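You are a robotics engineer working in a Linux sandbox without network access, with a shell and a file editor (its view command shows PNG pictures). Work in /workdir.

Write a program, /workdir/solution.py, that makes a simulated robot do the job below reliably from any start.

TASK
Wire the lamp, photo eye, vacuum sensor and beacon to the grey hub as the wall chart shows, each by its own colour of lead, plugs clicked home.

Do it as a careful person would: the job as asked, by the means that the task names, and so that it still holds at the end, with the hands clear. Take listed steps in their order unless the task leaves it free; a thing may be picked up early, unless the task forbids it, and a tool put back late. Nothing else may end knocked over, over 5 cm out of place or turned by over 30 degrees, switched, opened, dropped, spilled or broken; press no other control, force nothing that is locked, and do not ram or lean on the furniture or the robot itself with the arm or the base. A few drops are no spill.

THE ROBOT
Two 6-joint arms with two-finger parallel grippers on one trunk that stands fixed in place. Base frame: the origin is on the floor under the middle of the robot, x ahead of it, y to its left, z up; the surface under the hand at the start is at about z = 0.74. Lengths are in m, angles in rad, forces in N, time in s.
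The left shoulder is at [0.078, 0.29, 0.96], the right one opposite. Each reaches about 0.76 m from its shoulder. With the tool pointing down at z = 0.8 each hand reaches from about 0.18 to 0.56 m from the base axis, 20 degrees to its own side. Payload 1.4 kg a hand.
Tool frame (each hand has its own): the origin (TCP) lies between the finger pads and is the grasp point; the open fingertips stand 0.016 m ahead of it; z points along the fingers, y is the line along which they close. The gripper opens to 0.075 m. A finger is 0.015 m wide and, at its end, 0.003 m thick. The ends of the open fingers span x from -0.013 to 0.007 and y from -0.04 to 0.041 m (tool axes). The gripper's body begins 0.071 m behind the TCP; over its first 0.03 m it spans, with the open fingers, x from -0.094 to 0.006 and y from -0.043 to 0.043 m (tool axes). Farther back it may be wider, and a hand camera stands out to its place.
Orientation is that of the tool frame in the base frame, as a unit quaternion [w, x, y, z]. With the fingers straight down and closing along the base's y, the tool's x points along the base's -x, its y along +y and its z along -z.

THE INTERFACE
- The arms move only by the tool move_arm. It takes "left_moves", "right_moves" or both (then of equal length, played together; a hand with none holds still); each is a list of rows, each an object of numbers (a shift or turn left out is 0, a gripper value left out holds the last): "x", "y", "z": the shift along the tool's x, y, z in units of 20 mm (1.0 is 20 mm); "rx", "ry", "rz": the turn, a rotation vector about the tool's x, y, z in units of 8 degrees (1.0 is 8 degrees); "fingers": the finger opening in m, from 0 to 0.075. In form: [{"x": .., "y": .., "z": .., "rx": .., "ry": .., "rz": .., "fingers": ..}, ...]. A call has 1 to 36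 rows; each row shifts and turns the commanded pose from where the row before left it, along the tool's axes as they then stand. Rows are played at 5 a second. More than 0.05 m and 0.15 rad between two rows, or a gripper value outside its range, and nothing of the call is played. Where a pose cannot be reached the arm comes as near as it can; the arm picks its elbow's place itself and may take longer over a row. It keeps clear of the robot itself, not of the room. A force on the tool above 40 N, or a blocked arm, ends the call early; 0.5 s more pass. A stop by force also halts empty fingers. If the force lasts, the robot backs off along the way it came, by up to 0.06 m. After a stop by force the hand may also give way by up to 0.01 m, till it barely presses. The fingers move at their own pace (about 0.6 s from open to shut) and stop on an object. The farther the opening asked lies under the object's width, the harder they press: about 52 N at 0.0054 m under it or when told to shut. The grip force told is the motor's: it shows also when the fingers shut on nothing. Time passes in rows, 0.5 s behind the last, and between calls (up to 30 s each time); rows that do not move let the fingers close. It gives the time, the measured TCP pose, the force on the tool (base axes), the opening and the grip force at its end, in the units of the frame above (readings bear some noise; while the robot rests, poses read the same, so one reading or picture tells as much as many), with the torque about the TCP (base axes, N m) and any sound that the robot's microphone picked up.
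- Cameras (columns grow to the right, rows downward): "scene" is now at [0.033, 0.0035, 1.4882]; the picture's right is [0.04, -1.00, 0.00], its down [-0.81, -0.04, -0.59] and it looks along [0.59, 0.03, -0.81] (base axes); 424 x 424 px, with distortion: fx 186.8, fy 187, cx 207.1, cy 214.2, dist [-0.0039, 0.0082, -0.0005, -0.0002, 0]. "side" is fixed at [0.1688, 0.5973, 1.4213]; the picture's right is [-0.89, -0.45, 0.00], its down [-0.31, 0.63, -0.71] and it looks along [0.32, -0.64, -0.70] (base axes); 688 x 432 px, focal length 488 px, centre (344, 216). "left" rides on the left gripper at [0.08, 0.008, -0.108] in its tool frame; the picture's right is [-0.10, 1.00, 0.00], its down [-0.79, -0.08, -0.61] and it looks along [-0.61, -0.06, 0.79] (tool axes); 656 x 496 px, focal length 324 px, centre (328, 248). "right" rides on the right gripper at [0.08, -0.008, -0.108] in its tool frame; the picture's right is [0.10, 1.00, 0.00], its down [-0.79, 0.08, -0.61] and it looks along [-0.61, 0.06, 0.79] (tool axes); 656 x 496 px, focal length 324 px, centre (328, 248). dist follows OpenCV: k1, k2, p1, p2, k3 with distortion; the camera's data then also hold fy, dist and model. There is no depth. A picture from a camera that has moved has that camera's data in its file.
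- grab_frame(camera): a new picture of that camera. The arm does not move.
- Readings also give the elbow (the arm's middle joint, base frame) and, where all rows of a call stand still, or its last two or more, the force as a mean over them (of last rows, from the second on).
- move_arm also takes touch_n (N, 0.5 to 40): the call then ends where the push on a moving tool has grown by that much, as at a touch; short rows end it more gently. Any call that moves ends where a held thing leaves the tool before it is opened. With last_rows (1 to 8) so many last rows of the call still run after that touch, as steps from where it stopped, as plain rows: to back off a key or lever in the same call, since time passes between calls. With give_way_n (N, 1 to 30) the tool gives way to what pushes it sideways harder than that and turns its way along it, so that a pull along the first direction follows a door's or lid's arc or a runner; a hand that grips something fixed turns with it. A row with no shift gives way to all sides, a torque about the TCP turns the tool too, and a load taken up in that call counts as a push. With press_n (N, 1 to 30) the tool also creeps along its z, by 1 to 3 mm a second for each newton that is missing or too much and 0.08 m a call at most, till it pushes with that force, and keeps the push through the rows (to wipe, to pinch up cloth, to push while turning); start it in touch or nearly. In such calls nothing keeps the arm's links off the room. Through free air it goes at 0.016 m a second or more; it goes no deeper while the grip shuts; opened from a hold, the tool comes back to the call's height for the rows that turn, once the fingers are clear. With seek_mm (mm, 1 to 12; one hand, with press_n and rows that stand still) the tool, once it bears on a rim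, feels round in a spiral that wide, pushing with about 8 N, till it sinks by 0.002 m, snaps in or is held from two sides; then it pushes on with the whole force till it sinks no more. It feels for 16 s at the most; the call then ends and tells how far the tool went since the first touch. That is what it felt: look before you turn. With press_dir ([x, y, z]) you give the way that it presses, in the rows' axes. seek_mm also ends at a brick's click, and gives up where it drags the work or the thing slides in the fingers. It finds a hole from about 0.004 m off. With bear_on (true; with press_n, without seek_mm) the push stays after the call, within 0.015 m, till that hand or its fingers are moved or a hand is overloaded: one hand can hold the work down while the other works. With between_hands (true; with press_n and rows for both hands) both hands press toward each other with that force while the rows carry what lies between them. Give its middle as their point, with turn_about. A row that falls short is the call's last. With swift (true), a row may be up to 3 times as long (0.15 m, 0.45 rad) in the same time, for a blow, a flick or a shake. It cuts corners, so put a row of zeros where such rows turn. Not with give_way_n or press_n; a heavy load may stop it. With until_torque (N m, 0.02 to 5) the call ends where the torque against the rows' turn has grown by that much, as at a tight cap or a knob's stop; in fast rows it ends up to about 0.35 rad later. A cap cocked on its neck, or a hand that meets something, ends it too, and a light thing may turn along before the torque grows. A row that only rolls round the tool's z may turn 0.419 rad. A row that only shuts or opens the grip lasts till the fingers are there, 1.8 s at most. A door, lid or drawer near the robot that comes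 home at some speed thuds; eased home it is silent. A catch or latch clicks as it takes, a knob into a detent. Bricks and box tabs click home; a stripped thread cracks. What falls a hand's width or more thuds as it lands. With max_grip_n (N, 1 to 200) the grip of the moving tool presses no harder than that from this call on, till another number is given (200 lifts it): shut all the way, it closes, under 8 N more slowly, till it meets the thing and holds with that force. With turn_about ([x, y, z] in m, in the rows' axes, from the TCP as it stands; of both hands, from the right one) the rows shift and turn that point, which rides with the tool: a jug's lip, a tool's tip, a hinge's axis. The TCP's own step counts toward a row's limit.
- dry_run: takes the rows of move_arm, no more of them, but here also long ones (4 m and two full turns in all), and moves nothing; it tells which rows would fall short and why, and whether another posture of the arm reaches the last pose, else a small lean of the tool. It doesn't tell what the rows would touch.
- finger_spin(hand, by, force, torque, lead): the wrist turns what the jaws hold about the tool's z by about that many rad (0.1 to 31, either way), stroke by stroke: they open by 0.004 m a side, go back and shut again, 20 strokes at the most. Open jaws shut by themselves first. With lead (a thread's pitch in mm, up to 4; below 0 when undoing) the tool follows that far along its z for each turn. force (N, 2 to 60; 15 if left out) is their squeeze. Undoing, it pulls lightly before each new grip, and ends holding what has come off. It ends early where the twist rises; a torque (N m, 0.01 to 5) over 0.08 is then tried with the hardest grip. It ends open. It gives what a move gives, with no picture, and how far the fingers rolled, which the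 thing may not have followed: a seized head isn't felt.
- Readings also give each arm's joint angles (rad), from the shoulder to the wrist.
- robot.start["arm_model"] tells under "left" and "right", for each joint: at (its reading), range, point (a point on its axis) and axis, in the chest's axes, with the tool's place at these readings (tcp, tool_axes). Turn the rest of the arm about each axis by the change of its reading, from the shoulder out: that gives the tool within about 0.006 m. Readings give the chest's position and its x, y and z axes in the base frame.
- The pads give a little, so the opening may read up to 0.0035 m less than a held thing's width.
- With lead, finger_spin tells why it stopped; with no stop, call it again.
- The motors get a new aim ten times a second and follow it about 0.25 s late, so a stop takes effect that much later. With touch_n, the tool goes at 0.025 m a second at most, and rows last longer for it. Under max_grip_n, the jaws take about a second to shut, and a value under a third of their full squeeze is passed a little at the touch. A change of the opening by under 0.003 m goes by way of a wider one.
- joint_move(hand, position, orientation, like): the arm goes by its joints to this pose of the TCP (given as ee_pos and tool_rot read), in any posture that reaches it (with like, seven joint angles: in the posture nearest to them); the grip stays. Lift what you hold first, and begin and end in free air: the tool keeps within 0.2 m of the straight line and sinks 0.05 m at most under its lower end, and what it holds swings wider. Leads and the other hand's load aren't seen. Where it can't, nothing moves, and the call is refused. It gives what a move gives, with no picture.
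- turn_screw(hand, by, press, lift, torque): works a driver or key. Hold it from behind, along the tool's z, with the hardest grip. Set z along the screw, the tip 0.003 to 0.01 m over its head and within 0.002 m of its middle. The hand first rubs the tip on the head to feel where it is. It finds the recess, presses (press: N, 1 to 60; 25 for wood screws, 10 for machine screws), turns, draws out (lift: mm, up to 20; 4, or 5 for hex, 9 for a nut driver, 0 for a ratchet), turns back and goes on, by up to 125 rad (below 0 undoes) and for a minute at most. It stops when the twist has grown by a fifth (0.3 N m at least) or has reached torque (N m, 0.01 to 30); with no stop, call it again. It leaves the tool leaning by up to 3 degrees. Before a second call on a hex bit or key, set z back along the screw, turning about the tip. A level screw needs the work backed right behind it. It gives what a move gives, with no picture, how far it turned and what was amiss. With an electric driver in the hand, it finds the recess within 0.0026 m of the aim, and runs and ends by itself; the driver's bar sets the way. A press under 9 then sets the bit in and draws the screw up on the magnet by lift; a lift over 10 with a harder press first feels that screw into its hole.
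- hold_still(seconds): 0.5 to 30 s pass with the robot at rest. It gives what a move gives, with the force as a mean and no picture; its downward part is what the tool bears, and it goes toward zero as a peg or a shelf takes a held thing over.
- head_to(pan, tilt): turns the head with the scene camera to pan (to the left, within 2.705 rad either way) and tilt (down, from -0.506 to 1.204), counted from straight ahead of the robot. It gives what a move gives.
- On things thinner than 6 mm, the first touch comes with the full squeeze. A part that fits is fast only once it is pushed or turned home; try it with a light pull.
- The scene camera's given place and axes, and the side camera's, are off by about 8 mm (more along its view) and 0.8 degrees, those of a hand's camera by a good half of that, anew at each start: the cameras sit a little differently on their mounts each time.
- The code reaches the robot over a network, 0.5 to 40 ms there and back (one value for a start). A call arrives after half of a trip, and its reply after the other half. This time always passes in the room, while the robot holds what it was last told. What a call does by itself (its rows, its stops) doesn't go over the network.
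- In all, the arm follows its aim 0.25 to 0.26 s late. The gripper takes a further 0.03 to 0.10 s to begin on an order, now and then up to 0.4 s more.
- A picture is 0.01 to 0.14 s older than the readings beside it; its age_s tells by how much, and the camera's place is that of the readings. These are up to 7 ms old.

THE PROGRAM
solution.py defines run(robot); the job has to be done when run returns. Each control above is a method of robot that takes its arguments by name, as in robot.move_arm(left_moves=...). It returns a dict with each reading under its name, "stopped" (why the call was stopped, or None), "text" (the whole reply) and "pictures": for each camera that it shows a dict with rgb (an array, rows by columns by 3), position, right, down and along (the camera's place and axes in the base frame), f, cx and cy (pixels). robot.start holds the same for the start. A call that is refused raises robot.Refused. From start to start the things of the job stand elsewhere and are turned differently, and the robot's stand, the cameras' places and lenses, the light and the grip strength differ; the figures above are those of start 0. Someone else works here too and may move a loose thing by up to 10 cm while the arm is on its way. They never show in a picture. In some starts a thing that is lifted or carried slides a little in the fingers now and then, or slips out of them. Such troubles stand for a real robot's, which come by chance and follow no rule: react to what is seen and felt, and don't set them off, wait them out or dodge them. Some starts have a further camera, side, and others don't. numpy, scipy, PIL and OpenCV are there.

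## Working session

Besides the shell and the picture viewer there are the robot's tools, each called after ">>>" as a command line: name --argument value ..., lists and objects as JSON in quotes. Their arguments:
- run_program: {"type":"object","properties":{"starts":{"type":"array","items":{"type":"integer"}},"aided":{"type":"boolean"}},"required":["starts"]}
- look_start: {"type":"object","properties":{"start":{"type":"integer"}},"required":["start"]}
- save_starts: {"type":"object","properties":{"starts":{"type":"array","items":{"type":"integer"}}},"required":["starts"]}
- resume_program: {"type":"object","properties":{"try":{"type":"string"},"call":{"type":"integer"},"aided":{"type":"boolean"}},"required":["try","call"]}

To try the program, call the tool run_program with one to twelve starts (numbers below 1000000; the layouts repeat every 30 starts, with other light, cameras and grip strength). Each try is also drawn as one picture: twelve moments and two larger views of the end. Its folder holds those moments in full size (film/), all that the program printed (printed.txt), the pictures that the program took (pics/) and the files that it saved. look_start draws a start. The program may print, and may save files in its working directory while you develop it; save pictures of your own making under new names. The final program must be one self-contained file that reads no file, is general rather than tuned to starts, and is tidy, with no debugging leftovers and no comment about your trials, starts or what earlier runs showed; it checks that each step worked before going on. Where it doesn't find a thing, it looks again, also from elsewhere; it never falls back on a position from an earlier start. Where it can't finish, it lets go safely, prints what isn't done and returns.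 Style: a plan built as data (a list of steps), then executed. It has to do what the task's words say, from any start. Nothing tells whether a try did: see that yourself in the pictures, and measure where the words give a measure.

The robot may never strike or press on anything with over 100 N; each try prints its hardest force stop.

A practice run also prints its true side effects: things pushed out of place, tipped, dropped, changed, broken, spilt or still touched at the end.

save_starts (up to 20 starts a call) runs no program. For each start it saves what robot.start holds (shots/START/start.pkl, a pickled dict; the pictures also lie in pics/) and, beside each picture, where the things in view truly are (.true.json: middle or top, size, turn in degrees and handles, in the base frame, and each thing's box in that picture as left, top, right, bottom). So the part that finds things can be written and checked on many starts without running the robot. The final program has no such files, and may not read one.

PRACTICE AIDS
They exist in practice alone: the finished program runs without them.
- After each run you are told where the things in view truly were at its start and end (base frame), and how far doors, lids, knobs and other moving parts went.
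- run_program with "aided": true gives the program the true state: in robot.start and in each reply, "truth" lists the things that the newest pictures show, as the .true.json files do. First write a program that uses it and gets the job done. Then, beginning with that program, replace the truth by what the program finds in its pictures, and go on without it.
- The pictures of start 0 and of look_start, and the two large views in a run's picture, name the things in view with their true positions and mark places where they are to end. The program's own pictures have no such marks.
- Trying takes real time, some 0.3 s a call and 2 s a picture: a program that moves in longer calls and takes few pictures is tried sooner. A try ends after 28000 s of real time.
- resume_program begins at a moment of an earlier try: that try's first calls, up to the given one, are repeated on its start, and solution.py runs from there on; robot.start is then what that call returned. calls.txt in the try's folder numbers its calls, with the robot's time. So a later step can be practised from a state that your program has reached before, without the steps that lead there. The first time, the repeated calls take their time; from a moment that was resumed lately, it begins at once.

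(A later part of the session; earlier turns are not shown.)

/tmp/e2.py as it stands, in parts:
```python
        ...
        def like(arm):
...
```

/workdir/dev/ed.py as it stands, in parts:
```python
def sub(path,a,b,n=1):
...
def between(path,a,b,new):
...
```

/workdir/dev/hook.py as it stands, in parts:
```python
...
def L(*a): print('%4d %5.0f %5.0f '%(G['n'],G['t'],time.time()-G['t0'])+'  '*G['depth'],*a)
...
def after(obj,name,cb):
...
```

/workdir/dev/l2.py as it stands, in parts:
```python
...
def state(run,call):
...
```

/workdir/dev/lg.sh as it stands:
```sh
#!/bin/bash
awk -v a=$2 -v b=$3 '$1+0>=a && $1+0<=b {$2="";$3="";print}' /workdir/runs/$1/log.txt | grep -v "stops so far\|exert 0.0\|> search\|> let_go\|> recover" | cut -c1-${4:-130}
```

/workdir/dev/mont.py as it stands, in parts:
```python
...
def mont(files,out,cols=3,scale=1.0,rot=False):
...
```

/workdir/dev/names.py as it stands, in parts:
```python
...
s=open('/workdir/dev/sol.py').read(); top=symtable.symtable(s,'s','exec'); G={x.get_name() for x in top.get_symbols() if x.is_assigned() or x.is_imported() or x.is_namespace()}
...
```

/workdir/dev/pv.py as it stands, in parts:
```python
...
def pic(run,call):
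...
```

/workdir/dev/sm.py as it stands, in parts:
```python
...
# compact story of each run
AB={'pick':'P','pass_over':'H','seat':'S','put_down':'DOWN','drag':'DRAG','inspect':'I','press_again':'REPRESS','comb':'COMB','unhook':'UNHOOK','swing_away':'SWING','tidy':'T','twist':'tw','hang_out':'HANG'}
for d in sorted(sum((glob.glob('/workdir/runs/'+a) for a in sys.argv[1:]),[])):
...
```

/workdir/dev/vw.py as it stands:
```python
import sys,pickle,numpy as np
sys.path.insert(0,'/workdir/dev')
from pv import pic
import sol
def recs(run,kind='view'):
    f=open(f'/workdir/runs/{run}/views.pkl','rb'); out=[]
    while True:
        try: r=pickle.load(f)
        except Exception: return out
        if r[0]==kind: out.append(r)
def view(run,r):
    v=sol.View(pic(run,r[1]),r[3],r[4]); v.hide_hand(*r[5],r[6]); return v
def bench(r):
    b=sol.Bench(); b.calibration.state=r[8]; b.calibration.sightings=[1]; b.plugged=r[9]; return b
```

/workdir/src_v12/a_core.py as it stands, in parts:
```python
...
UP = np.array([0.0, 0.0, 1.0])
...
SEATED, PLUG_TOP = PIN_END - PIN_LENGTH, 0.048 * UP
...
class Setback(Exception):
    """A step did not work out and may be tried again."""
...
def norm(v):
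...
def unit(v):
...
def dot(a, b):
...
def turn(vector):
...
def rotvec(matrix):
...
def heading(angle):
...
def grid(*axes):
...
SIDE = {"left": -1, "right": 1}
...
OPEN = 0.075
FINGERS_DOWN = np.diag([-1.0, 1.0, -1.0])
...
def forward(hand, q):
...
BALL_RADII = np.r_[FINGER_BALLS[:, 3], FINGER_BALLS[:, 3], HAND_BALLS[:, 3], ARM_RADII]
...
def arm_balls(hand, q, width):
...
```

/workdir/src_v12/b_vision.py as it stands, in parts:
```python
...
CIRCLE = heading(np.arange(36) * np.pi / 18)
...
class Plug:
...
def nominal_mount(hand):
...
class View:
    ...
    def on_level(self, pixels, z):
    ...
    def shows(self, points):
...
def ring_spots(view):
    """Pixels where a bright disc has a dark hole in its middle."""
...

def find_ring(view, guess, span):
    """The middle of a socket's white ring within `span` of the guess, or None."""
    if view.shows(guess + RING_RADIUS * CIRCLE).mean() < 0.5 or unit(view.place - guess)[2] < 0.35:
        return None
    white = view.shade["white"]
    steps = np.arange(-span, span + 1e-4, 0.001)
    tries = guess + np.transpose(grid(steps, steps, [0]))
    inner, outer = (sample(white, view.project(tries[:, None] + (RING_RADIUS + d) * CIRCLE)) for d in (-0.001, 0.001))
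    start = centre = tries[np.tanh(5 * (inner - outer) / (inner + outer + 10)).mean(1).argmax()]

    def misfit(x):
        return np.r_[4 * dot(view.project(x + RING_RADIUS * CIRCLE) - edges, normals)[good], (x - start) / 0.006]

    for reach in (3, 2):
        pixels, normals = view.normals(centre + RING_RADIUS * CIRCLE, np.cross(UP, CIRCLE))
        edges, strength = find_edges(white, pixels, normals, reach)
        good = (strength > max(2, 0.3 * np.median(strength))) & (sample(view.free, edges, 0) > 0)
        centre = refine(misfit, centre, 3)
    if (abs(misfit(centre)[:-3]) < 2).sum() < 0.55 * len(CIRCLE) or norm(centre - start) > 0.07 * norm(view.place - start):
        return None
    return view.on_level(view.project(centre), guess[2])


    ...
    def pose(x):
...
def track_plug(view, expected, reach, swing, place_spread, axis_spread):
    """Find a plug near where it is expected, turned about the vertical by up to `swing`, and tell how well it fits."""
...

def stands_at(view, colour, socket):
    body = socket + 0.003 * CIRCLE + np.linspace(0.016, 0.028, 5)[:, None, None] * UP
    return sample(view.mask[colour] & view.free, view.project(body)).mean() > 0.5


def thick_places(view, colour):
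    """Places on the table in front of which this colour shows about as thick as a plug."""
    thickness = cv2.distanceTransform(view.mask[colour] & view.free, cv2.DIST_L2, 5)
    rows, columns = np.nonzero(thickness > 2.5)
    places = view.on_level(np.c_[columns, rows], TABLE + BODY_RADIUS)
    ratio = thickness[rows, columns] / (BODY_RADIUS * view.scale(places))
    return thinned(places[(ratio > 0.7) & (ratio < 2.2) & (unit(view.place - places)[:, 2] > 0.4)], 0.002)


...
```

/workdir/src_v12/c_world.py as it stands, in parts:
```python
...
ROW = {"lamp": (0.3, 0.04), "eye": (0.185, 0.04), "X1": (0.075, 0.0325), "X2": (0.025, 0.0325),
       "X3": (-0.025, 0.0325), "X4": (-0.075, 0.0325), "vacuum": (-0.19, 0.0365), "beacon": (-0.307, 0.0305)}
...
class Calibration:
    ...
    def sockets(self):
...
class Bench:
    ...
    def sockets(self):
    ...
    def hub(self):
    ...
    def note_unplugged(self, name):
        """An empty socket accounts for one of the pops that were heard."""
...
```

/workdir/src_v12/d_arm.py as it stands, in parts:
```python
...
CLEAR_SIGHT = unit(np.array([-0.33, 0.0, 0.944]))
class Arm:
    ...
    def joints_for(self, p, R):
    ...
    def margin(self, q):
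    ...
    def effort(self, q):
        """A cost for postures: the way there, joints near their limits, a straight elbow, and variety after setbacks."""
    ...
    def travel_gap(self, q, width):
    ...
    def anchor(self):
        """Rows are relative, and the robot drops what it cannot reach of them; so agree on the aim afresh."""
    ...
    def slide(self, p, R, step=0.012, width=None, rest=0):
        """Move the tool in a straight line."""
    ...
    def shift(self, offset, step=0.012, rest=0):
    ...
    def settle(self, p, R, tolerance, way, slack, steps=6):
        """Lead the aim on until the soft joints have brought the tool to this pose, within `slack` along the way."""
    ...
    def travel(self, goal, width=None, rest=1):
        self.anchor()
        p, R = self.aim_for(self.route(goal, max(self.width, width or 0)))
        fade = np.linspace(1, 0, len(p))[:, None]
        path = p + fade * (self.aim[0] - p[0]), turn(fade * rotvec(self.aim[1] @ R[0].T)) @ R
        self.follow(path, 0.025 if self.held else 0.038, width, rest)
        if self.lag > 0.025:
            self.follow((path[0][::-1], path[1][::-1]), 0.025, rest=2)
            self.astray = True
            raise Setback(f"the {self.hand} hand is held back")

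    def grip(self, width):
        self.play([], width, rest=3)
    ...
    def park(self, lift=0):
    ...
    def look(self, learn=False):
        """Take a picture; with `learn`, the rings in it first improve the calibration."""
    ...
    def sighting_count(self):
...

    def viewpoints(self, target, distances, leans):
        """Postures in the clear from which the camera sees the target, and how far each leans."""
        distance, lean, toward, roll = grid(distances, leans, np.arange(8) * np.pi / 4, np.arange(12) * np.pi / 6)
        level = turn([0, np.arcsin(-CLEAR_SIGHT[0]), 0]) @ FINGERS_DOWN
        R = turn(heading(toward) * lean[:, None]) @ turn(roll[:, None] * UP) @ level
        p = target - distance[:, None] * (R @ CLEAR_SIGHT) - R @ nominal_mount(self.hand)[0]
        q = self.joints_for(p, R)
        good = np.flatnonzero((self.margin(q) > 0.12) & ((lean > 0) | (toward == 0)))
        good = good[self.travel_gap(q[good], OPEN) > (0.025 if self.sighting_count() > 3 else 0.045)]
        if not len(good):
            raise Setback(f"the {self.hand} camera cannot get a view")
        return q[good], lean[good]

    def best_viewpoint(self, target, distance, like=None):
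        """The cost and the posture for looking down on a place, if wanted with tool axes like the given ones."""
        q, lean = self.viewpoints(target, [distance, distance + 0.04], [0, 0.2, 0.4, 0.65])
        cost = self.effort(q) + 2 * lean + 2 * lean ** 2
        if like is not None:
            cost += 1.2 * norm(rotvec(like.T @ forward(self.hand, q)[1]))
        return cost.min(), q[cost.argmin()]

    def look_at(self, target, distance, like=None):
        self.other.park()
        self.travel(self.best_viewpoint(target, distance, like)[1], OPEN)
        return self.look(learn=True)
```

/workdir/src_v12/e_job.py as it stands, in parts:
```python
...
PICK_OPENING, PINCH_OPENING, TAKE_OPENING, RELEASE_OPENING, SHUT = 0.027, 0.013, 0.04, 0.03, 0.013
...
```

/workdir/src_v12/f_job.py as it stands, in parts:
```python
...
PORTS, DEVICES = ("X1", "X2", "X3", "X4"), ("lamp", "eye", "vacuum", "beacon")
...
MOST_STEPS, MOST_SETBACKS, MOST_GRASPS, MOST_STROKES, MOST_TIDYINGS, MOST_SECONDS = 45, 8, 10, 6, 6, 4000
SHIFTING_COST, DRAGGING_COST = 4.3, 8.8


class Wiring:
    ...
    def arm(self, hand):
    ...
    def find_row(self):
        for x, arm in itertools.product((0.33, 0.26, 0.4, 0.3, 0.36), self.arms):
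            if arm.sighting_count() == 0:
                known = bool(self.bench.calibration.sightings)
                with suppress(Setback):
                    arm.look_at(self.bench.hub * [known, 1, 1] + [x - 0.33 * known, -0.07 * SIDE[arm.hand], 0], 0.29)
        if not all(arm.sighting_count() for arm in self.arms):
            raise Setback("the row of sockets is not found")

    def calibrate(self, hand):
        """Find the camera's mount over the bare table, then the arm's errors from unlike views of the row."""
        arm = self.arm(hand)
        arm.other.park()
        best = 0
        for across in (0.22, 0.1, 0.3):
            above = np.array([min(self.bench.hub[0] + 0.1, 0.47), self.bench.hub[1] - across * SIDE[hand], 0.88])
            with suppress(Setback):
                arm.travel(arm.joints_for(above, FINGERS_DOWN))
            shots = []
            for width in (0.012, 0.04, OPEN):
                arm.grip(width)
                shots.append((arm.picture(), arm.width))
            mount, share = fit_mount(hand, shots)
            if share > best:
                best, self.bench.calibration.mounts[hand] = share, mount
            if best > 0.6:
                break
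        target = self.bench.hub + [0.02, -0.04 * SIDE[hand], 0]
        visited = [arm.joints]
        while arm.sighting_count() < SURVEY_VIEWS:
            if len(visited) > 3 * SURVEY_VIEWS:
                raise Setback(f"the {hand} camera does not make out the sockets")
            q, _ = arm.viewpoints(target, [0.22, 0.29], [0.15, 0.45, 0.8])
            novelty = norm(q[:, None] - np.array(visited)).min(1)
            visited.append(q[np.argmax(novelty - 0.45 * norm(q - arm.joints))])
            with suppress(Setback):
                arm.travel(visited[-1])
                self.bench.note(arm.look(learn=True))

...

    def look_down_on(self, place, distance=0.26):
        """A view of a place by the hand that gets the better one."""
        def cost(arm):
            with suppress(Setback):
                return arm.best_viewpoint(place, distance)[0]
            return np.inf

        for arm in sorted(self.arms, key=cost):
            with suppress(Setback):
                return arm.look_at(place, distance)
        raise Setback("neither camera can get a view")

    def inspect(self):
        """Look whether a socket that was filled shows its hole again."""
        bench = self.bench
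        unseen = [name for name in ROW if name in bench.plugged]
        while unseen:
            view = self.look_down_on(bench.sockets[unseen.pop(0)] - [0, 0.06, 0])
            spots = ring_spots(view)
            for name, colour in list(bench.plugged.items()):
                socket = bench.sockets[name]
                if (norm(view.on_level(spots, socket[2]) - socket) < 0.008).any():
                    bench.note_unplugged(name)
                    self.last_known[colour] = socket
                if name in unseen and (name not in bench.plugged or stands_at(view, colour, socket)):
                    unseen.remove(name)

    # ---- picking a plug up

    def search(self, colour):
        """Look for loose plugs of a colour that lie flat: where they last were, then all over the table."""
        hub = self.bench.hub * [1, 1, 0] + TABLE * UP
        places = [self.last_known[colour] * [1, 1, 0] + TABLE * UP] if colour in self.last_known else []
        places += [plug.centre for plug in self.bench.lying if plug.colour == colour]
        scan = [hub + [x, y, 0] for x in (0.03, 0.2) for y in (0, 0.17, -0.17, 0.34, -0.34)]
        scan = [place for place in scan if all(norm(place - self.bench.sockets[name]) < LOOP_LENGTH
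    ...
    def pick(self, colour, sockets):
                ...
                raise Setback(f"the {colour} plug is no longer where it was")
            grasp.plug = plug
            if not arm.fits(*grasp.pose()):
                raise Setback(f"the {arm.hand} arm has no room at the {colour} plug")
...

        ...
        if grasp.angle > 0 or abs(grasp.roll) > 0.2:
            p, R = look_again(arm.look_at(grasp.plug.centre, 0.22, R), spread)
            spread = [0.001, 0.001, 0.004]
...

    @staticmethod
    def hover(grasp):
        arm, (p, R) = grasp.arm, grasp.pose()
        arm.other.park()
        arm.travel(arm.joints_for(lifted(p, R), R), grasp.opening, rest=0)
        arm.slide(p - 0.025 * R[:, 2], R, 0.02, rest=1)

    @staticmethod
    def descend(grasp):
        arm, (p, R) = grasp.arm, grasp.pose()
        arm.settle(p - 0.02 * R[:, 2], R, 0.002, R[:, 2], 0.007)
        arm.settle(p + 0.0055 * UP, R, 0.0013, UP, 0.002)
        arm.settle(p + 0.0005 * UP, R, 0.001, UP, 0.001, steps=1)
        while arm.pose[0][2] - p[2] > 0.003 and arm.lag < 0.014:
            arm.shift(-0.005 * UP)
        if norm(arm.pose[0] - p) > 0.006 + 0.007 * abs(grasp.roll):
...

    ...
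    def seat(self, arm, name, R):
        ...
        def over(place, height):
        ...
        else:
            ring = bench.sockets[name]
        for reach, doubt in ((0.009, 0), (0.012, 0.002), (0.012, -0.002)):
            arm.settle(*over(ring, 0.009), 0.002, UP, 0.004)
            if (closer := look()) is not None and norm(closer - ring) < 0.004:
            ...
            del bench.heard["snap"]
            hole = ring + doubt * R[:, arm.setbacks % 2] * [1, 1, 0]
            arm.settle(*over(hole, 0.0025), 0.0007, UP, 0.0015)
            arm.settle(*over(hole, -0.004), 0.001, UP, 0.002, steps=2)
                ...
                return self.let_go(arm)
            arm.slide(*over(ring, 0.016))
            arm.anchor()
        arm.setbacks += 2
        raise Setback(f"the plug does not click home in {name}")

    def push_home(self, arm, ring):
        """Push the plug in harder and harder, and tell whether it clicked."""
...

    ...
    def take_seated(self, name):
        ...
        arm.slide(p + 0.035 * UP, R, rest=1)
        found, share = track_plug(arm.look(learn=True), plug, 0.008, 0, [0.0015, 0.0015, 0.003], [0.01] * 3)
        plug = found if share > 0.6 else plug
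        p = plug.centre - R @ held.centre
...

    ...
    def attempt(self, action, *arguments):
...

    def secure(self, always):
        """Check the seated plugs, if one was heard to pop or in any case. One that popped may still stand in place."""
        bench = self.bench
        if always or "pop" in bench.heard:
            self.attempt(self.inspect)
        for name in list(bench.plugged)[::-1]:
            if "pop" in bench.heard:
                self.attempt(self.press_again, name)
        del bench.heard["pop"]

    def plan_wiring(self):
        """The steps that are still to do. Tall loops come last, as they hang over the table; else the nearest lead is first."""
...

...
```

```bash
cd /workdir/dev; cat > e.py <<'E'
from ed import *
sub('src/b_vision.py','''def find_ring(view, guess, span):
    """The middle of a socket's white ring within `span` of the guess, or None."""''','''def find_ring(view, guess, span, share=0.55):
    """The middle of a socket's white ring within `span` of the guess, or None unless this share of its rim shows."""''')
sub('src/b_vision.py','< 0.55 * len(CIRCLE)','< share * len(CIRCLE)')
between('src/b_vision.py','def stands_at(','def thick_places','''def plug_rise(view, colour, socket):
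    """How far the plug in a socket stands above its home, judged against the ring; None if this view cannot tell."""
    home = socket + SEATED * UP
    if not (0.45 < unit(view.place - home)[2] < 0.88 and norm(view.place - home) < 0.34 and view.shows(home[None]).all()):
        return None
    plug, share = track_plug(view, Plug(colour, home, -UP), 0.008, 0, [0.003] * 3, [0.02] * 3)
    if share < 0.6 or (ring := find_ring(view, socket, 0.004, 0.33)) is None:
        return None
    sight = plug.centre - view.place
    return (view.place - home)[2] + sight[2] * dot((ring - view.place)[:2], sight[:2]) / dot(sight[:2], sight[:2])


''')
between('src/d_arm.py','    def viewpoints(',None,'''    def viewpoints(self, target, distances, leans):
        """Postures in the clear from which the camera sees the target."""
        distance, lean, toward, roll = grid(distances, leans, np.arange(8) * np.pi / 4, np.arange(12) * np.pi / 6)
        level = turn([0, np.arcsin(-CLEAR_SIGHT[0]), 0]) @ FINGERS_DOWN
        R = turn(heading(toward) * lean[:, None]) @ turn(roll[:, None] * UP) @ level
        p = target - distance[:, None] * (R @ CLEAR_SIGHT) - R @ nominal_mount(self.hand)[0]
        q = self.joints_for(p, R)
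        good = np.flatnonzero((self.margin(q) > 0.12) & ((lean > 0) | (toward == 0)))
        good = good[self.travel_gap(q[good], OPEN) > (0.025 if self.sighting_count() > 3 else 0.045)]
        if not len(good):
            raise Setback(f"the {self.hand} camera cannot get a view")
        return q[good]

    def best_viewpoint(self, target, distance, sight, like=None):
        """The cost and the posture for looking at a place about along `sight`, if wanted with tool axes like the given ones."""
        q = self.viewpoints(target, [distance, distance + 0.04], [0, 0.2, 0.4, 0.65])
        R = forward(self.hand, q)[1]
        askew = norm(R @ CLEAR_SIGHT - sight)
        cost = self.effort(q) + 2 * askew + 2 * askew ** 2
        if like is not None:
            cost += 1.2 * norm(rotvec(like.T @ R))
        return cost.min(), q[cost.argmin()]

    def look_at(self, target, distance, sight, like=None):
        self.other.park()
        self.travel(self.best_viewpoint(target, distance, sight, like)[1], OPEN)
        return self.look(learn=True)
''')
sub('src/f_job.py','-0.07 * SIDE[arm.hand], 0], 0.29)','-0.07 * SIDE[arm.hand], 0], 0.29, -UP)')
sub('src/f_job.py','q, _ = arm.viewpoints','q = arm.viewpoints',2)
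sub('src/f_job.py','def look_down_on(self, place, distance=0.26):','def look_down_on(self, place, distance=0.26, sight=-UP):')
sub('src/f_job.py','arm.best_viewpoint(place, distance)[0]','arm.best_viewpoint(place, distance, sight)[0]')
sub('src/f_job.py','return arm.look_at(place, distance)','return arm.look_at(place, distance, sight)')
sub('src/f_job.py','arm.look_at(grasp.plug.centre, 0.22, R)','arm.look_at(grasp.plug.centre, 0.22, -UP, R)')
between('src/f_job.py','    def inspect(self):','    # ---- picking a plug up','''    def note_empty(self, view):
        """Take note of the sockets that were filled and show their hole again."""
        spots = ring_spots(view)
        for name, colour in list(self.bench.plugged.items()):
            socket = self.bench.sockets[name]
            if (norm(view.on_level(spots, socket[2]) - socket) < 0.008).any():
                self.bench.note_unplugged(name)
                self.last_known[colour] = socket

    def inspect(self):
        """Look at the seated plugs from before and from behind, and tell how far each stands above its home."""
        bench, rises = self.bench, {name: [] for name in ROW}
        for names, slant in itertools.product((DEVICES[:2], PORTS, DEVICES[2:]), (0.6, -0.6)):
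            middle = np.mean([bench.sockets[name] for name in names], 0) + SEATED * UP
            if bench.plugged.keys() & names:
                with suppress(Setback):
                    view = self.look_down_on(middle, 0.26, np.array([slant, 0, -0.8]))
                    self.note_empty(view)
                    for name, colour in bench.plugged.items():
                        if (rise := plug_rise(view, colour, bench.sockets[name])) is not None:
                            rises[name].append(rise)
        return {name: np.median(rises[name] or LOOSE_RISE) for name in bench.plugged}

''')
sub('src/f_job.py','''        found, share = track_plug(arm.look(learn=True), plug, 0.008, 0, [0.0015, 0.0015, 0.003], [0.01] * 3)
''','''        self.note_empty(view := arm.look(learn=True))
        if name not in bench.plugged:
            raise Setback(f"the plug has left {name}")
        found, share = track_plug(view, plug, 0.008, 0, [0.0015, 0.0015, 0.003], [0.01] * 3)
''')
between('src/f_job.py','    def secure(self, always):','    def plan_wiring','''    def secure(self, always):
        """Check the seated plugs, if one was heard to pop or in any case. A loose one may still stand in its socket."""
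        heard = self.bench.heard
        rises = self.inspect() if always or "pop" in heard else {}
        for name in sorted(rises, key=rises.get, reverse=True):
            if name in self.bench.plugged and (rises[name] > LOOSE_RISE or "pop" in heard):
                self.attempt(self.press_again, name)
        del heard["pop"]

''')
sub('src/f_job.py','SHIFTING_COST, DRAGGING_COST = 4.3, 8.8\n','SHIFTING_COST, DRAGGING_COST = 4.3, 8.8\nLOOSE_RISE = 0.0017\n')
sub('src/f_job.py','''        for reach, doubt in ((0.009, 0), (0.012, 0.002), (0.012, -0.002)):
''','''        obstructed = False
        for reach, doubt in ((0.009, 0), (0.012, 0.002), (0.012, -0.002)):
            if obstructed:
                self.wipe(arm, *over(ring, 0), np.pi * (doubt < 0))
''')
sub('src/f_job.py','''            hole = ring + doubt * R[:, arm.setbacks % 2] * [1, 1, 0]
''','''            hole = ring if obstructed else ring + doubt * R[:, arm.setbacks % 2] * [1, 1, 0]
''')
sub('src/f_job.py','''            arm.slide(*over(ring, 0.016))
            arm.anchor()
''','''            obstructed = arm.pose[0][2] < over(ring, -0.0025)[0][2]
            arm.slide(*over(ring, 0.016))
            arm.anchor()
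''')
sub('src/f_job.py','''    def push_home(self, arm, ring):''','''    @staticmethod
    def wipe(arm, p, R, bearing):
        """Draw the pin past the hole that it is over at this pose, to push off a lead that keeps the plug from going home."""
        bearings, aside = grid(bearing + np.r_[0, 0.4, -0.4], [0.009, -0.009])
        strokes = p + aside[:, None] * heading(bearings + np.pi / 2) + np.r_[-0.017, 0.007, 0.032][:, None, None] * heading(bearings)
        room = np.minimum(arm.room(arm.joints_for(strokes, R), SHUT).min((0, 2)), 0.006)
        if room.max() > 0:
            start, _, end = strokes[:, room.argmax()]
            arm.settle(start + 0.012 * UP, R, 0.003, UP, 0.004, steps=3)
            arm.settle(start - 0.001 * UP, R, 0.0015, UP, 0.001, steps=3)
            arm.shift(end - start, 0.006)
            arm.slide(end + 0.018 * UP, R)
            arm.slide(p + 0.018 * UP, R)

    def push_home(self, arm, ring):''')
E
python3 e.py; grep -n "heard" ../src/*.py | cut -c1-150; cat hook.py | sed -n 40,140p; cat mkres.py; cat resume.py
```

```text
../src/c_world.py:118:    """What is known of the bench: the row, the plugs that stand in it, and what was last seen and heard."""
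../src/c_world.py:125:    heard: Counter = field(default_factory=Counter)
../src/c_world.py:223:        """An empty socket accounts for one of the pops that were heard."""
../src/c_world.py:225:        self.heard -= Counter(pop=1)
../src/d_arm.py:87:        for line in re.findall("^heard.*", reply["text"], re.MULTILINE):
../src/d_arm.py:88:            self.bench.heard.update(re.findall("snap|pop", line))
../src/f_job.py:353:            del bench.heard["snap"]
../src/f_job.py:360:            if "snap" in bench.heard:
../src/f_job.py:394:            if "snap" in self.bench.heard or (push > PUSHES[0] and (p + R @ collar - ring)[2] > 0.005):
../src/f_job.py:397:        return "snap" in self.bench.heard
../src/f_job.py:446:        del self.bench.heard["snap"]
../src/f_job.py:449:            self.bench.heard -= Counter(pop=1)
../src/f_job.py:604:        """Check the seated plugs, if one was heard to pop or in any case. A loose one may still stand in its socket."""
../src/f_job.py:605:        heard = self.bench.heard
../src/f_job.py:606:        rises = self.inspect() if always or "pop" in heard else {}
../src/f_job.py:608:            if name in self.bench.plugged and (rises[name] > LOOSE_RISE or "pop" in heard):
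../src/f_job.py:610:        del heard["pop"]
    cv2.putText(im,'%d %s'%(G['n'],tag),(4,16),0,.5,(255,255,255)); cv2.imwrite('d%04d_%s.jpg'%(G['n'],tag),im[:,:,::-1])
def cb_fit(r,view,start,prior,frame,ps,as_):
    if start is not prior or as_[0]<.2:
        G['fit']=r; draw(view,r[0],'fit',r[1]>.45); L('fit share %.2f'%r[1],'moved',mm(r[0].centre-prior.centre),terr(r[0]),'SLID' if start is prior else '')
        pickle.dump(('fit',G['n'],prior.__dict__,r[0].__dict__,r[1]),PK); PK.flush()
after(globals(),'fit_plug',cb_fit)
PK=open('views.pkl','wb')
def cb_look(v,a,learn=False): pickle.dump(('view',G['n'],a.hand,v.place,v.axes,v.tool,a.width,G['truth'],a.calibration.state,dict(a.bench.plugged)),PK); PK.flush()
after(Arm,'look',cb_look)
after(globals(),'fit_mount',lambda r,h,s:L('mount',mm(r[0][0]-nominal_mount(h)[0]),'share %.2f'%r[1]))
after(Arm,'check_held',lambda r,arm,v:L('held',arm.hand,'a %.1f s %.1f off %.1f w %.1f'%(np.degrees(held_angle(arm.held)),1000*(PAD-arm.held.centre)@arm.held.axis,1000*np.cross(arm.held.axis,PAD-arm.held.centre)[1],arm.width*1000)))
def cb_ly(r,s,v):
    if G.get('col'): L('seen',''.join(p.colour[0] for p in r),*['%s yaw %.0f oh %.1f %s'%(p.centre.round(3),np.degrees(np.arctan2(p.axis[1],p.axis[0])),s.overhang(p.centre+.01*p.axis),terr(p)) for p in r if p.colour==G['col']])
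after(Bench,'note',cb_ly)
_hov=Wiring.hover
def hov(g): L('grasp',g.arm.hand,'cost %.1f s %.1f open %.0f a %.0f roll %.0f'%(g.cost,g.along*1000,g.opening*1000,np.degrees(g.angle),np.degrees(g.roll)),g.plug.centre.round(3),'oh %.1f'%g.arm.bench.overhang(g.plug.centre+.01*g.plug.axis)); _hov(g)
Wiring.hover=staticmethod(hov)
after(Wiring,'read_chart',lambda r,s:L('chart',s.bench.chart))
_adv=Wiring.advance
def adv(s,c,*a): G['col']=c; return _adv(s,c,*a)
Wiring.advance=adv
after(Arm,'exert',lambda r,a,f,p:L('exert','%.1f'%(0-f),'F',a.force.round(1),'pin',mm(a.pose[0]+a.pose[1]@p-min(a.bench.sockets.values(),key=lambda s:norm(s-a.pose[0]))),'tilt %.1f'%np.degrees(np.arccos(-(a.pose[1]@a.held.axis)[2]))))
after(Arm,'grip',lambda r,a,w:L('grip',a.hand,'w %.1f'%(a.width*1000),'F',a.force.round(1),'at',a.pose[0].round(3),'z',a.pose[1][:,2].round(2)) if w==0 else 0)
_anc=Arm.anchor
def anc(a):
    if a.astray: lag=a.lag; p=a.reading()[0]; _anc(a); L('anchor',a.hand,'lag',mm(lag),'moved',mm(a.reading()[0]-p),'REFUSED' if a.astray else '')
Arm.anchor=anc
after(Arm,'rub',lambda r,a,p,R,x,c:L('rub','F',a.force.round(1),'pin',mm(a.pose[0]+a.pose[1]@c+PIN_LENGTH*UP-min(a.bench.sockets.values(),key=lambda s:norm(s-a.pose[0])))))
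def cb_cal(r,s,h):
    c=s.bench.calibration; x=c.state[c.PART[h]]; L('cal',np.degrees(x[:6]).round(1),np.degrees(x[7:12]).round(2),mm(x[12:15]),np.degrees(x[15:]).round(2),'hub',s.bench.hub,[len(x[3])//2 for x in c.sightings])
after(Wiring,'calibrate',cb_cal)
def endaim(a,rows):
    p,R=a.aim
    for r in rows: p=p+R@np.array([r.get(c,0) for c in 'xyz'])*.02; R=R@turn(np.array([r.get('r'+c,0) for c in 'xyz'])*np.radians(8))
    return p,R
CAP=1200
_set=Arm.settle; FR=FRICTION.copy(); ST=open('settle.txt','w',buffering=1)
def settle(a,p,R,tol,way,slack,steps=6):
    n=G['n']; m0=p-a.pose[0]; _set(a,p,R,tol,way,slack,steps); m=p-a.pose[0]
    print(n,G['n']-n,tol*1000+(steps%6)*10,mm(norm(m0)),mm(norm(m-way*(m@way))),mm(m@way),file=ST)
Arm.settle=settle
class Spy:
    def __init__(s,r): s.r=r; s.start=r.start; s.Refused=r.Refused
    def __getattr__(s,n):
        def f(**k):
            if G['n']>=CAP or time.time()-G['t0']>2100: raise KeyboardInterrupt
            r=getattr(s.r,n)(**k); G['n']+=1; G['t']=r.get('time',G['t'])
            if n=='grab_frame': G['truth']=r.get('truth')
            else:
                x=[l for l in r['text'].split('\n') if not l.startswith(('left_','right_','left joints','right joints','time','chest','head','stops so','hardest press'))]
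                if x: L('TEXT',x)
                for a in G['job'].arms:
                    if a.hand+'_moves' in k: print(G['n'],SIDE[a.hand],*r[a.hand+'_joint angles'],*inverse(a.hand,*endaim(a,k[a.hand+'_moves'])).round(4),*r.get(a.hand+'_mean force',r[a.hand+'_force']),*r[a.hand+'_wrist_torque'],r[a.hand+'_width'],file=WR)
            return r
        return f
after(Wiring,'__init__',lambda r,s,robot:G.update(job=s))
_run=run
def run(robot):
    try: _run(Spy(robot))
    except BaseException: traceback.print_exc(file=sys.stdout)
    L('END',G['job'].missing(),G['job'].bench.plugged); cb_cal(0,G['job'],'left'); cb_cal(0,G['job'],'right'); L(mm(np.array(list(G['job'].bench.sockets.values()))-G['job'].bench.hub).T)
after(Wiring,'loops_on_robot',lambda r,s:L('on robot',*[(c,mm(p).round()) for c,p in r]))
after(Arm,'draw',lambda r,a,pl,w=None:L('draw',mm(a.aim[0]-a.reading()[0]),a.hand,r,'of',len(pl),'at',a.pose[0].round(3),'x',a.pose[1][:,0].round(2),'F',a.force.round(1)))
_tw=Wiring.twist
def tw(a,x):
    L('> twist',a.hand,'%.0f'%np.degrees(x)); _tw(a,x); L('twisted F',a.force.round(1),'T',a.reply[a.hand+'_wrist_torque'],'lag',mm(a.lag))
Wiring.twist=staticmethod(tw)
def side():
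    if 'side' in G['job'].arms[0].robot.start['pictures'] or G.get('side'):
        try: G['job'].arms[0].robot.grab_frame(camera='side')
        except Exception: pass
SIDEPICS=False
after(Wiring,'seat',lambda *a: SIDEPICS and side())
from vw import *
run,call=sys.argv[1],int(sys.argv[2]); R=[r for r in recs(run) if r[1]<=call]; M={}
for r in R:
    c=bench(r).calibration; car=r[5][1]@sol.turn(c.state[c.PART[r[2]]][15:]); M[r[2]]=((car.T@(r[3]-r[5][0])).tolist(),(car.T@r[4]).tolist())
open('/tmp/saved.py','w').write('\nSAVED=%r\n'%dict(state=R[-1][8].tolist(),mounts=M,plugged=R[-1][9])+'def PLAN(job): '+sys.argv[3]+'\n')


# ======== dev resume
def restore(robot):
    job=Wiring(robot); c=job.bench.calibration
    c.state=np.array(SAVED['state']); c.prior=c.state.copy(); c.spread=np.eye(len(c.state))*1e-7; c.prior_weight=np.linalg.inv(c.spread)
    c.mounts={h:(np.array(a),np.array(b)) for h,(a,b) in SAVED['mounts'].items()}
    q=inverse('left',np.array([.3,.1,.95]),FINGERS_DOWN); c.sightings=[('left',q,324,[4,5],c.predict('left',q,324)[0][4:6])]
    Arm.sighting_count=lambda s:10
    job.bench.plugged=dict(SAVED['plugged']); job.bench.chart={'red':('X2','lamp'),'yellow':('X1','eye'),'green':('X3','beacon'),'blue':('X4','vacuum')}
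    return job
def _run(robot):
    job=restore(robot); PLAN(job)
```

```bash
cd /workdir/dev; cat > sf3.py <<'E'
import sys,glob,re
for d in sorted(glob.glob('/workdir/runs/'+sys.argv[1])):
    cur=None; res=[]
    for l in open(d+'/log.txt'):
        w=l.split()
        if len(w)>4 and w[3]=='>' and w[4]=='seat': cur=[w[0],w[5][0]+w[6],[],[]]; res.append(cur)
        elif cur and len(w)>4 and w[3]=='exert' and w[4] in('-11.0','0.0','-0.0'): cur[2 if w[4]=='-11.0' else 3].append(float(re.search(r'pin \[(.*?)\]',l)[1].split()[2]))
        elif len(w)>4 and w[3]=='>' : cur=None if w[4] in('pick','tidy') else cur
    for r in res:
        if len(r[2])>=3: print(d.split('/')[-1],r[0],r[1],r[2][1::2],r[3][1::2])
E
python3 sf3.py '0[45][0-9]_*' 2>/dev/null | tail -32
```

```text
040_start101 301 leye [-0.2] [0.5]
040_start40 208 llamp [4.7, 4.7, 4.5] [6.2, 6.2, 6.0]
040_start67 283 leye [7.7] [8.6]
042_start180 138 lX2 [5.3] [7.3]
042_start180 317 leye [8.0, 5.2] [9.1, 1.9]
042_start185 449 lX3 [7.8] [9.3]
042_start193 449 lX3 [9.0] [10.9]
045_start220 490 leye [1.3, 1.3, 0.5] [2.4, 2.5, 1.5]
045_start220 836 rX3 [8.3, 8.1, 8.3] [10.5, 10.3, 10.1]
045_start221 767 rbeacon [1.6, 1.5, 1.6] [2.3, 2.2, 2.2]
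045_start221 875 rbeacon [8.4, 4.9] [8.8, 0.0]
045_start227 257 rbeacon [9.1] [9.8]
049_start251 465 rbeacon [-0.6, 1.3, -0.5] [-0.0, 0.1, 0.1]
049_start251 705 rbeacon [-3.6, -16.6, -16.7] [-14.1, -16.0, -16.0]
049_start268 281 leye [7.8] [8.9]
050_start270 574 rX4 [6.6, 3.1] [7.8, -1.2]
050_start274 414 leye [0.3] [1.0]
050_start281 468 rX4 [3.9] [3.7]
050_start299 291 lX3 [7.3] [8.1]
051_start303 214 lX3 [7.7] [8.5]
051_start303 509 leye [8.0] [8.7]
051_start310 484 lvacuum [5.2, 5.0, 5.0] [11.9, 11.4, 11.3]
051_start324 194 rX3 [2.6, 2.7, 2.2] [4.7, 4.6, 4.1]
051_start324 458 lX1 [6.7] [8.0]
051_start324 592 rX4 [4.0, 4.0, 3.1] [5.9, 5.7, 5.5]
051_start324 683 lX4 [0.7, 1.4, 6.0] [2.2, 1.7, 7.3]
051_start326 400 leye [0.7, 2.0] [0.3, -2.3]
```

```bash
cd /workdir/dev; cat > e.py <<'E'
from ed import *
sub('src/f_job.py','over(ring, -0.0025)[0][2]','over(ring, -0.0015)[0][2]')
sub('src/d_arm.py','''            self.astray = True
            raise Setback(f"the {self.hand} hand is held back")

    def grip''','''            self.astray, self.setbacks = True, max(self.setbacks, 2)
            raise Setback(f"the {self.hand} hand is held back")

    def grip''')
E
python3 e.py; cat >> hook.py <<'E'
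after(Wiring,'inspect',lambda r,s:L('rises',*['%s %.1f'%(n,1000*x) for n,x in r.items()]))
after(globals(),'plug_rise',lambda r,v,c,s:r is not None and L('rise',c,'%.3f'%s[1],'%.1f'%(1000*r),unit(s-v.place).round(1)))
_wp=Wiring.wipe
def wp(a,p,R,b): L('> wipe',a.hand,'%.1f'%b); _wp(a,p,R,b)
Wiring.wipe=staticmethod(wp)
E
sed -i "s/'hang_out':'HANG'/'hang_out':'HANG','wipe':'WIPE'/" sm.py; python3 show.py 051_start317 2 0.8 289 292; cd ..; dev/build.sh; cd dev; python3 mkres.py 051_start312 683 "job.execute([('secure',True),('secure',True),('stand_clear',)])"; cd ..; dev/build.sh dev/hook.py dev/resume.py /tmp/saved.py; python3 dev/names.py
```

```text
2057 lines; longest 133
```

View /tmp/m.png

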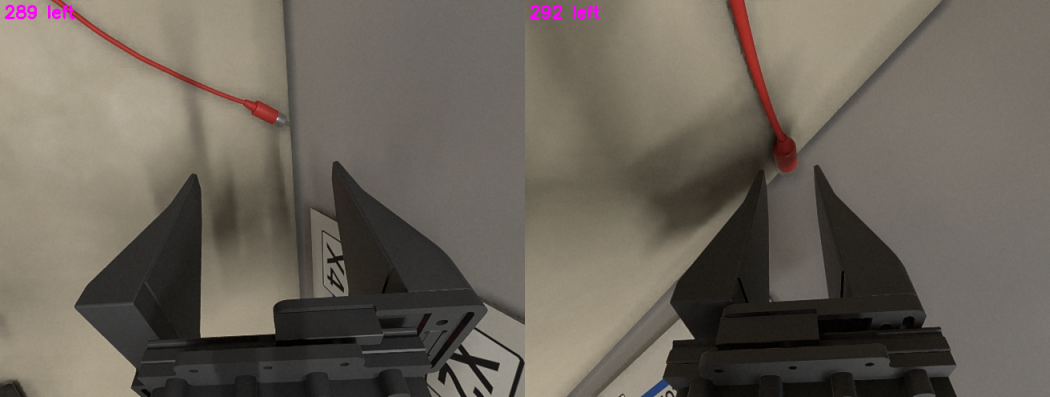

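>>> resume_program --try "051_start312" --call 683

```text
start 312: the program ran to its end; ended at 1034 s after 29 calls; force stops 0; side effects: none; picture: runs/052_start312/film.png
truly, at the start (base frame, m): yellow lead middle [0.341, -0.115, 0.742]; yellow plug middle [0.383, 0.01, 0.747], turned -23.0 degrees; yellow plug middle [0.343, 0.021, 0.747], turned -73.0 degrees; red lead middle [0.382, 0.263, 0.744]; red plug middle [0.368, 0.127, 0.747], turned 173.0 degrees; red plug middle [0.333, 0.14, 0.747], turned 165.0 degrees; green lead middle [0.431, 0.202, 0.742]; green plug middle [0.511, 0.093, 0.747], turned -165.0 degrees; green plug middle [0.473, 0.074, 0.747], turned 44.0 degrees; blue lead middle [0.46, -0.207, 0.742]; blue plug middle [0.473, -0.072, 0.747], turned -9.0 degrees; blue plug middle [0.431, -0.075, 0.747], turned -166.0 degrees
truly, at the end (base frame, m): yellow lead middle [0.344, 0.186, 0.808]; yellow plug middle [0.275, 0.255, 0.796], turned 121.0 degrees; yellow plug middle [0.275, 0.145, 0.788], turned 107.0 degrees; red lead middle [0.272, 0.229, 0.825]; red plug middle [0.275, 0.095, 0.788], turned -170.0 degrees; red plug middle [0.275, 0.37, 0.796], turned -106.0 degrees; green lead middle [0.307, -0.094, 0.792]; green plug middle [0.275, -0.237, 0.786], turned 152.0 degrees; green plug middle [0.277, 0.046, 0.793], turned -114.0 degrees; blue lead middle [0.338, -0.102, 0.803]; blue plug middle [0.275, -0.005, 0.788], turned 53.0 degrees; blue plug middle [0.275, -0.12, 0.792], turned 108.0 degrees
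```

```bash
cd /workdir; dev/lg.sh $(ls runs | tail -1) 0 200 | grep -v "fit share\| cal " | head -80
```

```text
0   > inspect
11   rise green -0.234 -1.3 [ 0.5 -0.2 -0.8]
11   rise blue -0.116 -0.7 [ 0.5 0.2 -0.8]
11   rise blue -0.001 -0.9 [ 0.5 0.5 -0.7]
13   rises lamp 1.7 X2 1.7 X3 1.7 beacon -1.3 X1 1.7 eye 1.7 vacuum -0.7 X4 -0.9
13   > inspect
21   rise yellow 0.258 -0.8 [ 0.3 0.6 -0.8]
21   rise blue -0.116 -0.1 [ 0.3 -0.5 -0.8]
25   rise green -0.233 -1.3 [ 0.5 -0.2 -0.8]
25   rise blue -0.116 -0.7 [ 0.6 0.2 -0.8]
27   rises lamp 1.7 X2 1.7 X3 1.7 beacon -1.3 X1 1.7 eye -0.8 vacuum -0.4 X4 1.7
29   END [] {'lamp': 'red', 'X2': 'red', 'X3': 'green', 'beacon': 'green', 'X1': 'yellow', 'eye': 'yellow', 'vacuum': 'blue', 'X4'
29   [[ -1. -0.7 -0.3 -0.2 0.2 0.3 0.6 0.9]
[   74.7 24.9 -24.9 -74.8 -189.5 -307.1]
[   0.1 0. -0. -0.3 3.6 -2.7]]
```

```bash
cd /workdir/dev; cat > hi2.py <<'E'
from vw import *
from sol import *
from mont import mont
run=sys.argv[1]; R=[r for r in recs(run) if int(sys.argv[2])<=r[1]<=int(sys.argv[3])]; b=bench(R[-1]); ims=[]
for r in R:
    v=view(run,r); im=pic(run,r[1])['rgb'][:,:,::-1].copy()
    for name,c in r[9].items():
        s=b.sockets[name]; ctr=s+SEATED*UP; d=unit(v.place-ctr)
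        if not v.shows(ctr[None]).all() or norm(v.place-ctr)>0.36: continue
        plug,share=track_plug(v,Plug(c,ctr,-UP),0.008,0,[0.003]*3,[0.02]*3)
        print(r[1],name,d.round(2),'%.2f'%norm(v.place-ctr),'share %.2f'%share,[find_ring(v,s,0.004,k) is not None for k in (.2,.33,.5)],plug_rise(v,c,s))
    ims.append(im[:330])
mont(ims,'/tmp/m.png',2,1.0)
E
python3 hi2.py 052_start312 0 13
```

```text
2 lamp [-0.38 -0.19  0.91] 0.31 share 0.95 [True, True, True] None
2 eye [-0.38  0.18  0.91] 0.31 share 0.88 [True, True, True] None
4 lamp [ 0.37 -0.19  0.91] 0.27 share 0.64 [True, True, False] None
4 eye [0.36 0.23 0.9 ] 0.27 share 0.91 [True, True, True] None
6 X2 [-0.38 -0.08  0.92] 0.31 share 0.94 [True, True, True] None
6 X3 [-0.38  0.08  0.92] 0.31 share 0.92 [True, True, True] None
6 X1 [-0.37 -0.23  0.9 ] 0.32 share 0.92 [True, True, True] None
6 eye [-0.33 -0.52  0.79] 0.35 share 0.97 [True, True, True] None
6 X4 [-0.37  0.24  0.9 ] 0.32 share 0.97 [True, True, True] None
8 X2 [ 0.38 -0.08  0.92] 0.27 share 0.89 [True, True, True] None
8 X3 [0.37 0.1  0.92] 0.27 share 0.94 [True, True, True] None
8 X1 [ 0.36 -0.26  0.89] 0.28 share 0.80 [True, True, False] None
8 X4 [0.36 0.28 0.89] 0.28 share 0.97 [True, True, True] None
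11 X3 [-0.45 -0.65  0.62] 0.35 share 1.00 [True, True, True] None
11 beacon [-0.57  0.21  0.79] 0.28 share 1.00 [True, True, True] -0.001341213659579038
11 vacuum [-0.58 -0.23  0.78] 0.27 share 0.97 [True, True, True] -0.0006869536087631412
11 X4 [-0.49 -0.55  0.68] 0.32 share 1.00 [True, True, True] -0.0008848290847020823
13 beacon [0.37 0.21 0.91] 0.27 share 0.94 [False, False, False] None
13 vacuum [ 0.38 -0.23  0.9 ] 0.27 share 0.58 [True, True, False] None
```

View /tmp/m.png

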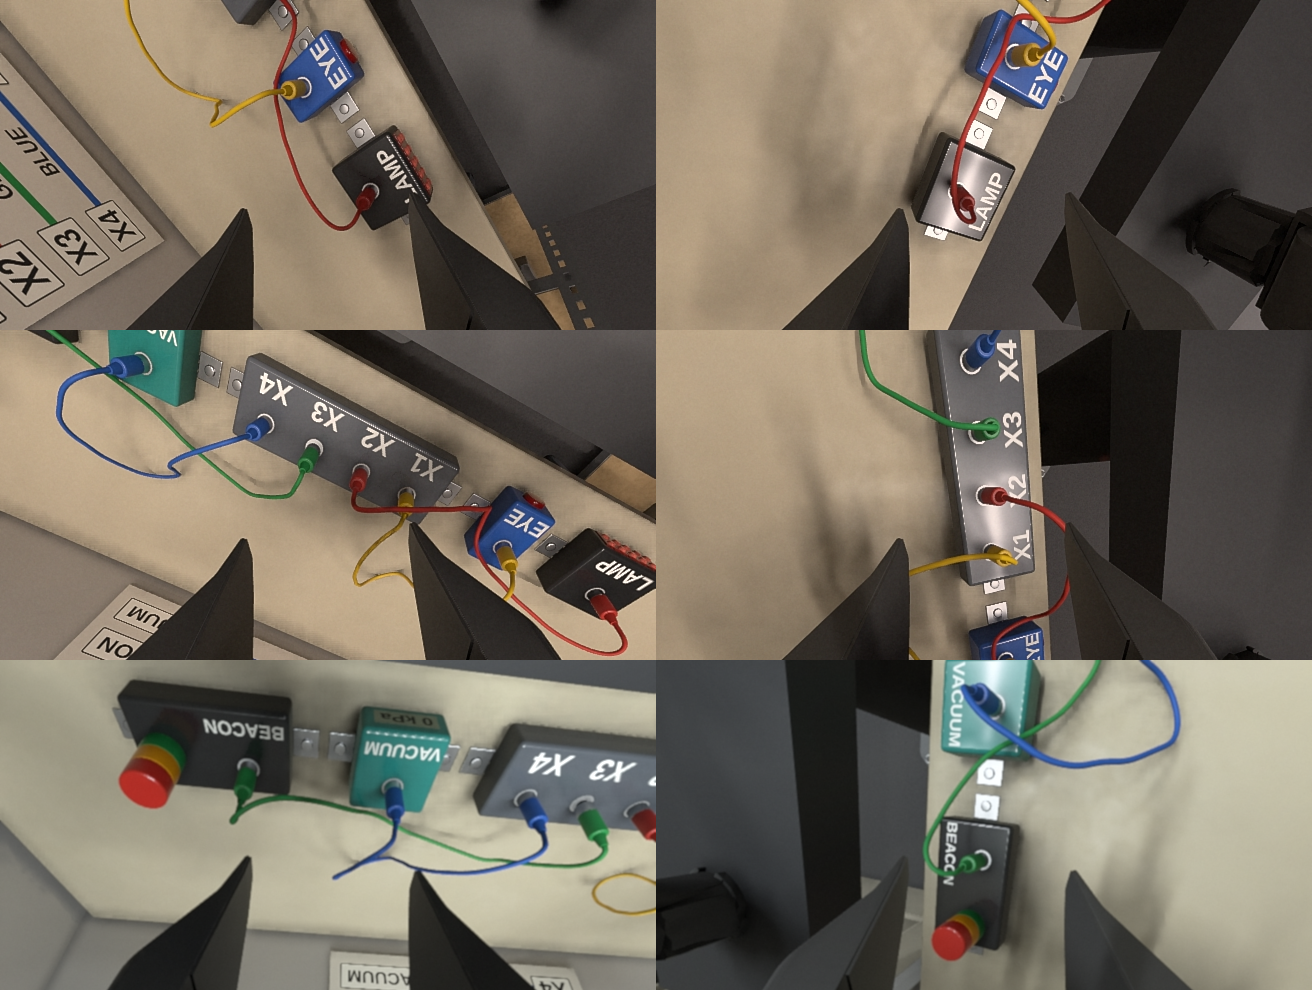

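```bash
cd /workdir/dev; cat > hi3.py <<'E'
from l2 import *
for run in ['051_start317','050_start281','051_start312','051_start305','051_start308','051_start324','051_start310','051_start328']:
    job=state(run,10000); b=job.bench; out=[]
    for s in ([0,.7,-.7],[0,-.7,-.7],[.5,.5,-.7],[.5,-.5,-.7]):
        row=[]
        for names in (DEVICES[:2],PORTS,DEVICES[2:]):
            m=np.mean([b.sockets[n] for n in names],0)+SEATED*UP; o=[]
            for a in job.arms:
                with suppress(Setback): o.append((*a.best_viewpoint(m,0.26,np.array(s)),a.hand))
            c,q,h=min(o,key=lambda x:x[0]); p,R=forward(h,q); d=R@CLEAR_SIGHT
            row.append('%s%2.0f/%4.0f z%2.0f'%(h[0],np.degrees(np.arccos(-d[2])),np.degrees(np.arctan2(d[1],d[0])),100*(arm_balls(h,q,OPEN)[:,2]-BALL_RADII).min()))
        out.append(' '.join(row))
    print(b.hub[:2].round(2),' | '.join(out))
E
python3 hi3.py; sed -i 's/plug_rise(v,c,s))$/rise(v,c,s))/; s/^run=sys/import inspect; exec(inspect.getsource(plug_rise).replace("def plug_rise","def rise").replace("0.88","0.95").replace("0.34","0.4"))\nrun=sys/' hi2.py; python3 hi2.py 052_start312 0 30 | awk '{printf "%s %s %.1f; ",$1,$2,1000*$NF}'
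```

```text
[0.22 0.07] r37/  90 z89 r37/  90 z91 r37/  90 z88 | l37/ -90 z90 l37/ -90 z91 l37/ -90 z91 | l37/  45 z89 r23/  45 z90 r23/  45 z94 | l37/ -45 z89 l37/ -45 z92 r23/ -45 z91
[0.2  0.07] r37/  90 z91 r37/  90 z91 r37/  90 z88 | l37/ -90 z90 l37/ -90 z91 l37/ -90 z91 | l37/  45 z89 r37/  90 z91 r23/  45 z94 | l37/ -45 z90 l37/ -45 z92 r23/ -45 z91
[0.27 0.07] l37/  90 z91 r37/  90 z92 r37/  90 z89 | l37/ -90 z90 l37/ -90 z93 l37/ -90 z94 | l37/  45 z89 r37/  45 z93 r23/  45 z94 | l37/ -45 z89 l37/ -45 z92 l37/ -45 z92
[ 0.27 -0.03] r37/  90 z90 r37/  90 z91 r37/  90 z89 | l37/ -90 z90 l37/ -90 z92 l37/ -90 z88 | l37/  45 z90 r37/  45 z92 r37/  45 z88 | l23/ -45 z91 l37/ -45 z93 r37/ -45 z88
[ 0.33 -0.04] r37/  90 z93 r37/  90 z92 r37/  90 z90 | l37/ -90 z91 l37/ -90 z94 r37/ -90 z85 | l37/  45 z90 r37/  45 z93 r37/  45 z89 | l37/ -45 z92 l37/ -45 z93 r37/ -45 z88
[0.37 0.12] l37/  90 z91 r37/  90 z92 r37/  90 z89 | l23/ -90 z92 l37/ -90 z89 l37/ -90 z92 | l37/  45 z90 r37/  45 z92 r37/  45 z92 | l37/ -45 z91 l37/ -45 z93 l37/ -45 z92
[0.42 0.14] l37/  90 z91 r37/  90 z92 r37/  90 z91 | l23/ -90 z92 l37/ -90 z90 l37/ -90 z92 | l37/  45 z90 r37/  45 z92 r37/  45 z93 | l37/ -45 z91 l37/ -45 z93 l37/ -45 z92
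[ 0.41 -0.05] r37/  90 z91 r37/  90 z93 r37/  90 z90 | l37/ -90 z91 l37/ -90 z93 r37/ -90 z90 | l37/  45 z90 r37/  45 z93 r37/  45 z93 | l37/ -45 z94 l37/ -45 z92 r37/ -45 z90
2 lamp -0.3; 2 eye -1.6; 4 lamp -4.8; 4 eye -1.3; 6 X2 -1.7; 6 X3 8.3; 6 X1 -0.7; 6 eye -0.9; 6 X4 -1.0; 8 X2 -5.1; 8 X3 -3.3; 8 X1 -3.4; 8 X4 -0.8; 11 X3 5.3; 11 beacon -1.3; 11 vacuum -0.7; 11 X4 -0.9; 13 beacon 0.0; 13 vacuum 0.0; 16 lamp -0.6; 16 X1 0.1; 16 eye -4.9; 18 lamp 0.0; 18 eye -1.6; 21 X2 -1.4; 21 X3 7.9; 21 X1 -1.2; 21 eye -0.8; 21 vacuum -0.1; 21 X4 -0.7; 23 X2 0.0; 23 X3 0.0; 23 X1 -5.0; 23 X4 -1.0; 25 beacon -1.3; 25 vacuum -0.7; 25 X4 -0.7; 27 beacon 0.0; 27 vacuum 0.0; 
```

```bash
cd /workdir/dev; cat > e.py <<'E'
from ed import *
sub('src/f_job.py','from before and from behind, and','from the right and from the left, and')
sub('src/f_job.py','for names, slant in itertools.product((DEVICES[:2], PORTS, DEVICES[2:]), (0.6, -0.6)):','for slant, names in itertools.product((0.7, -0.7), (DEVICES[:2], PORTS, DEVICES[2:])):')
sub('src/f_job.py','np.array([slant, 0, -0.8])','np.array([0.3, slant, -0.65])')
sub('src/b_vision.py','norm(view.place - home) < 0.34','norm(view.place - home) < 0.36')
sub('src/f_job.py','''        strokes = p + aside[:, None] * heading(bearings + np.pi / 2) + np.r_[-0.017, 0.007, 0.032][:, None, None] * heading(bearings)
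''','''        ways = heading(bearings)
        strokes = p + aside[:, None] * np.cross(UP, ways) + np.linspace(-0.017 * ways, 0.032 * ways, 3)
''')
E
python3 e.py; cd ..; dev/build.sh dev/hook.py dev/resume.py /tmp/saved.py; python3 dev/names.py
```

```text
2058 lines; longest 130
```

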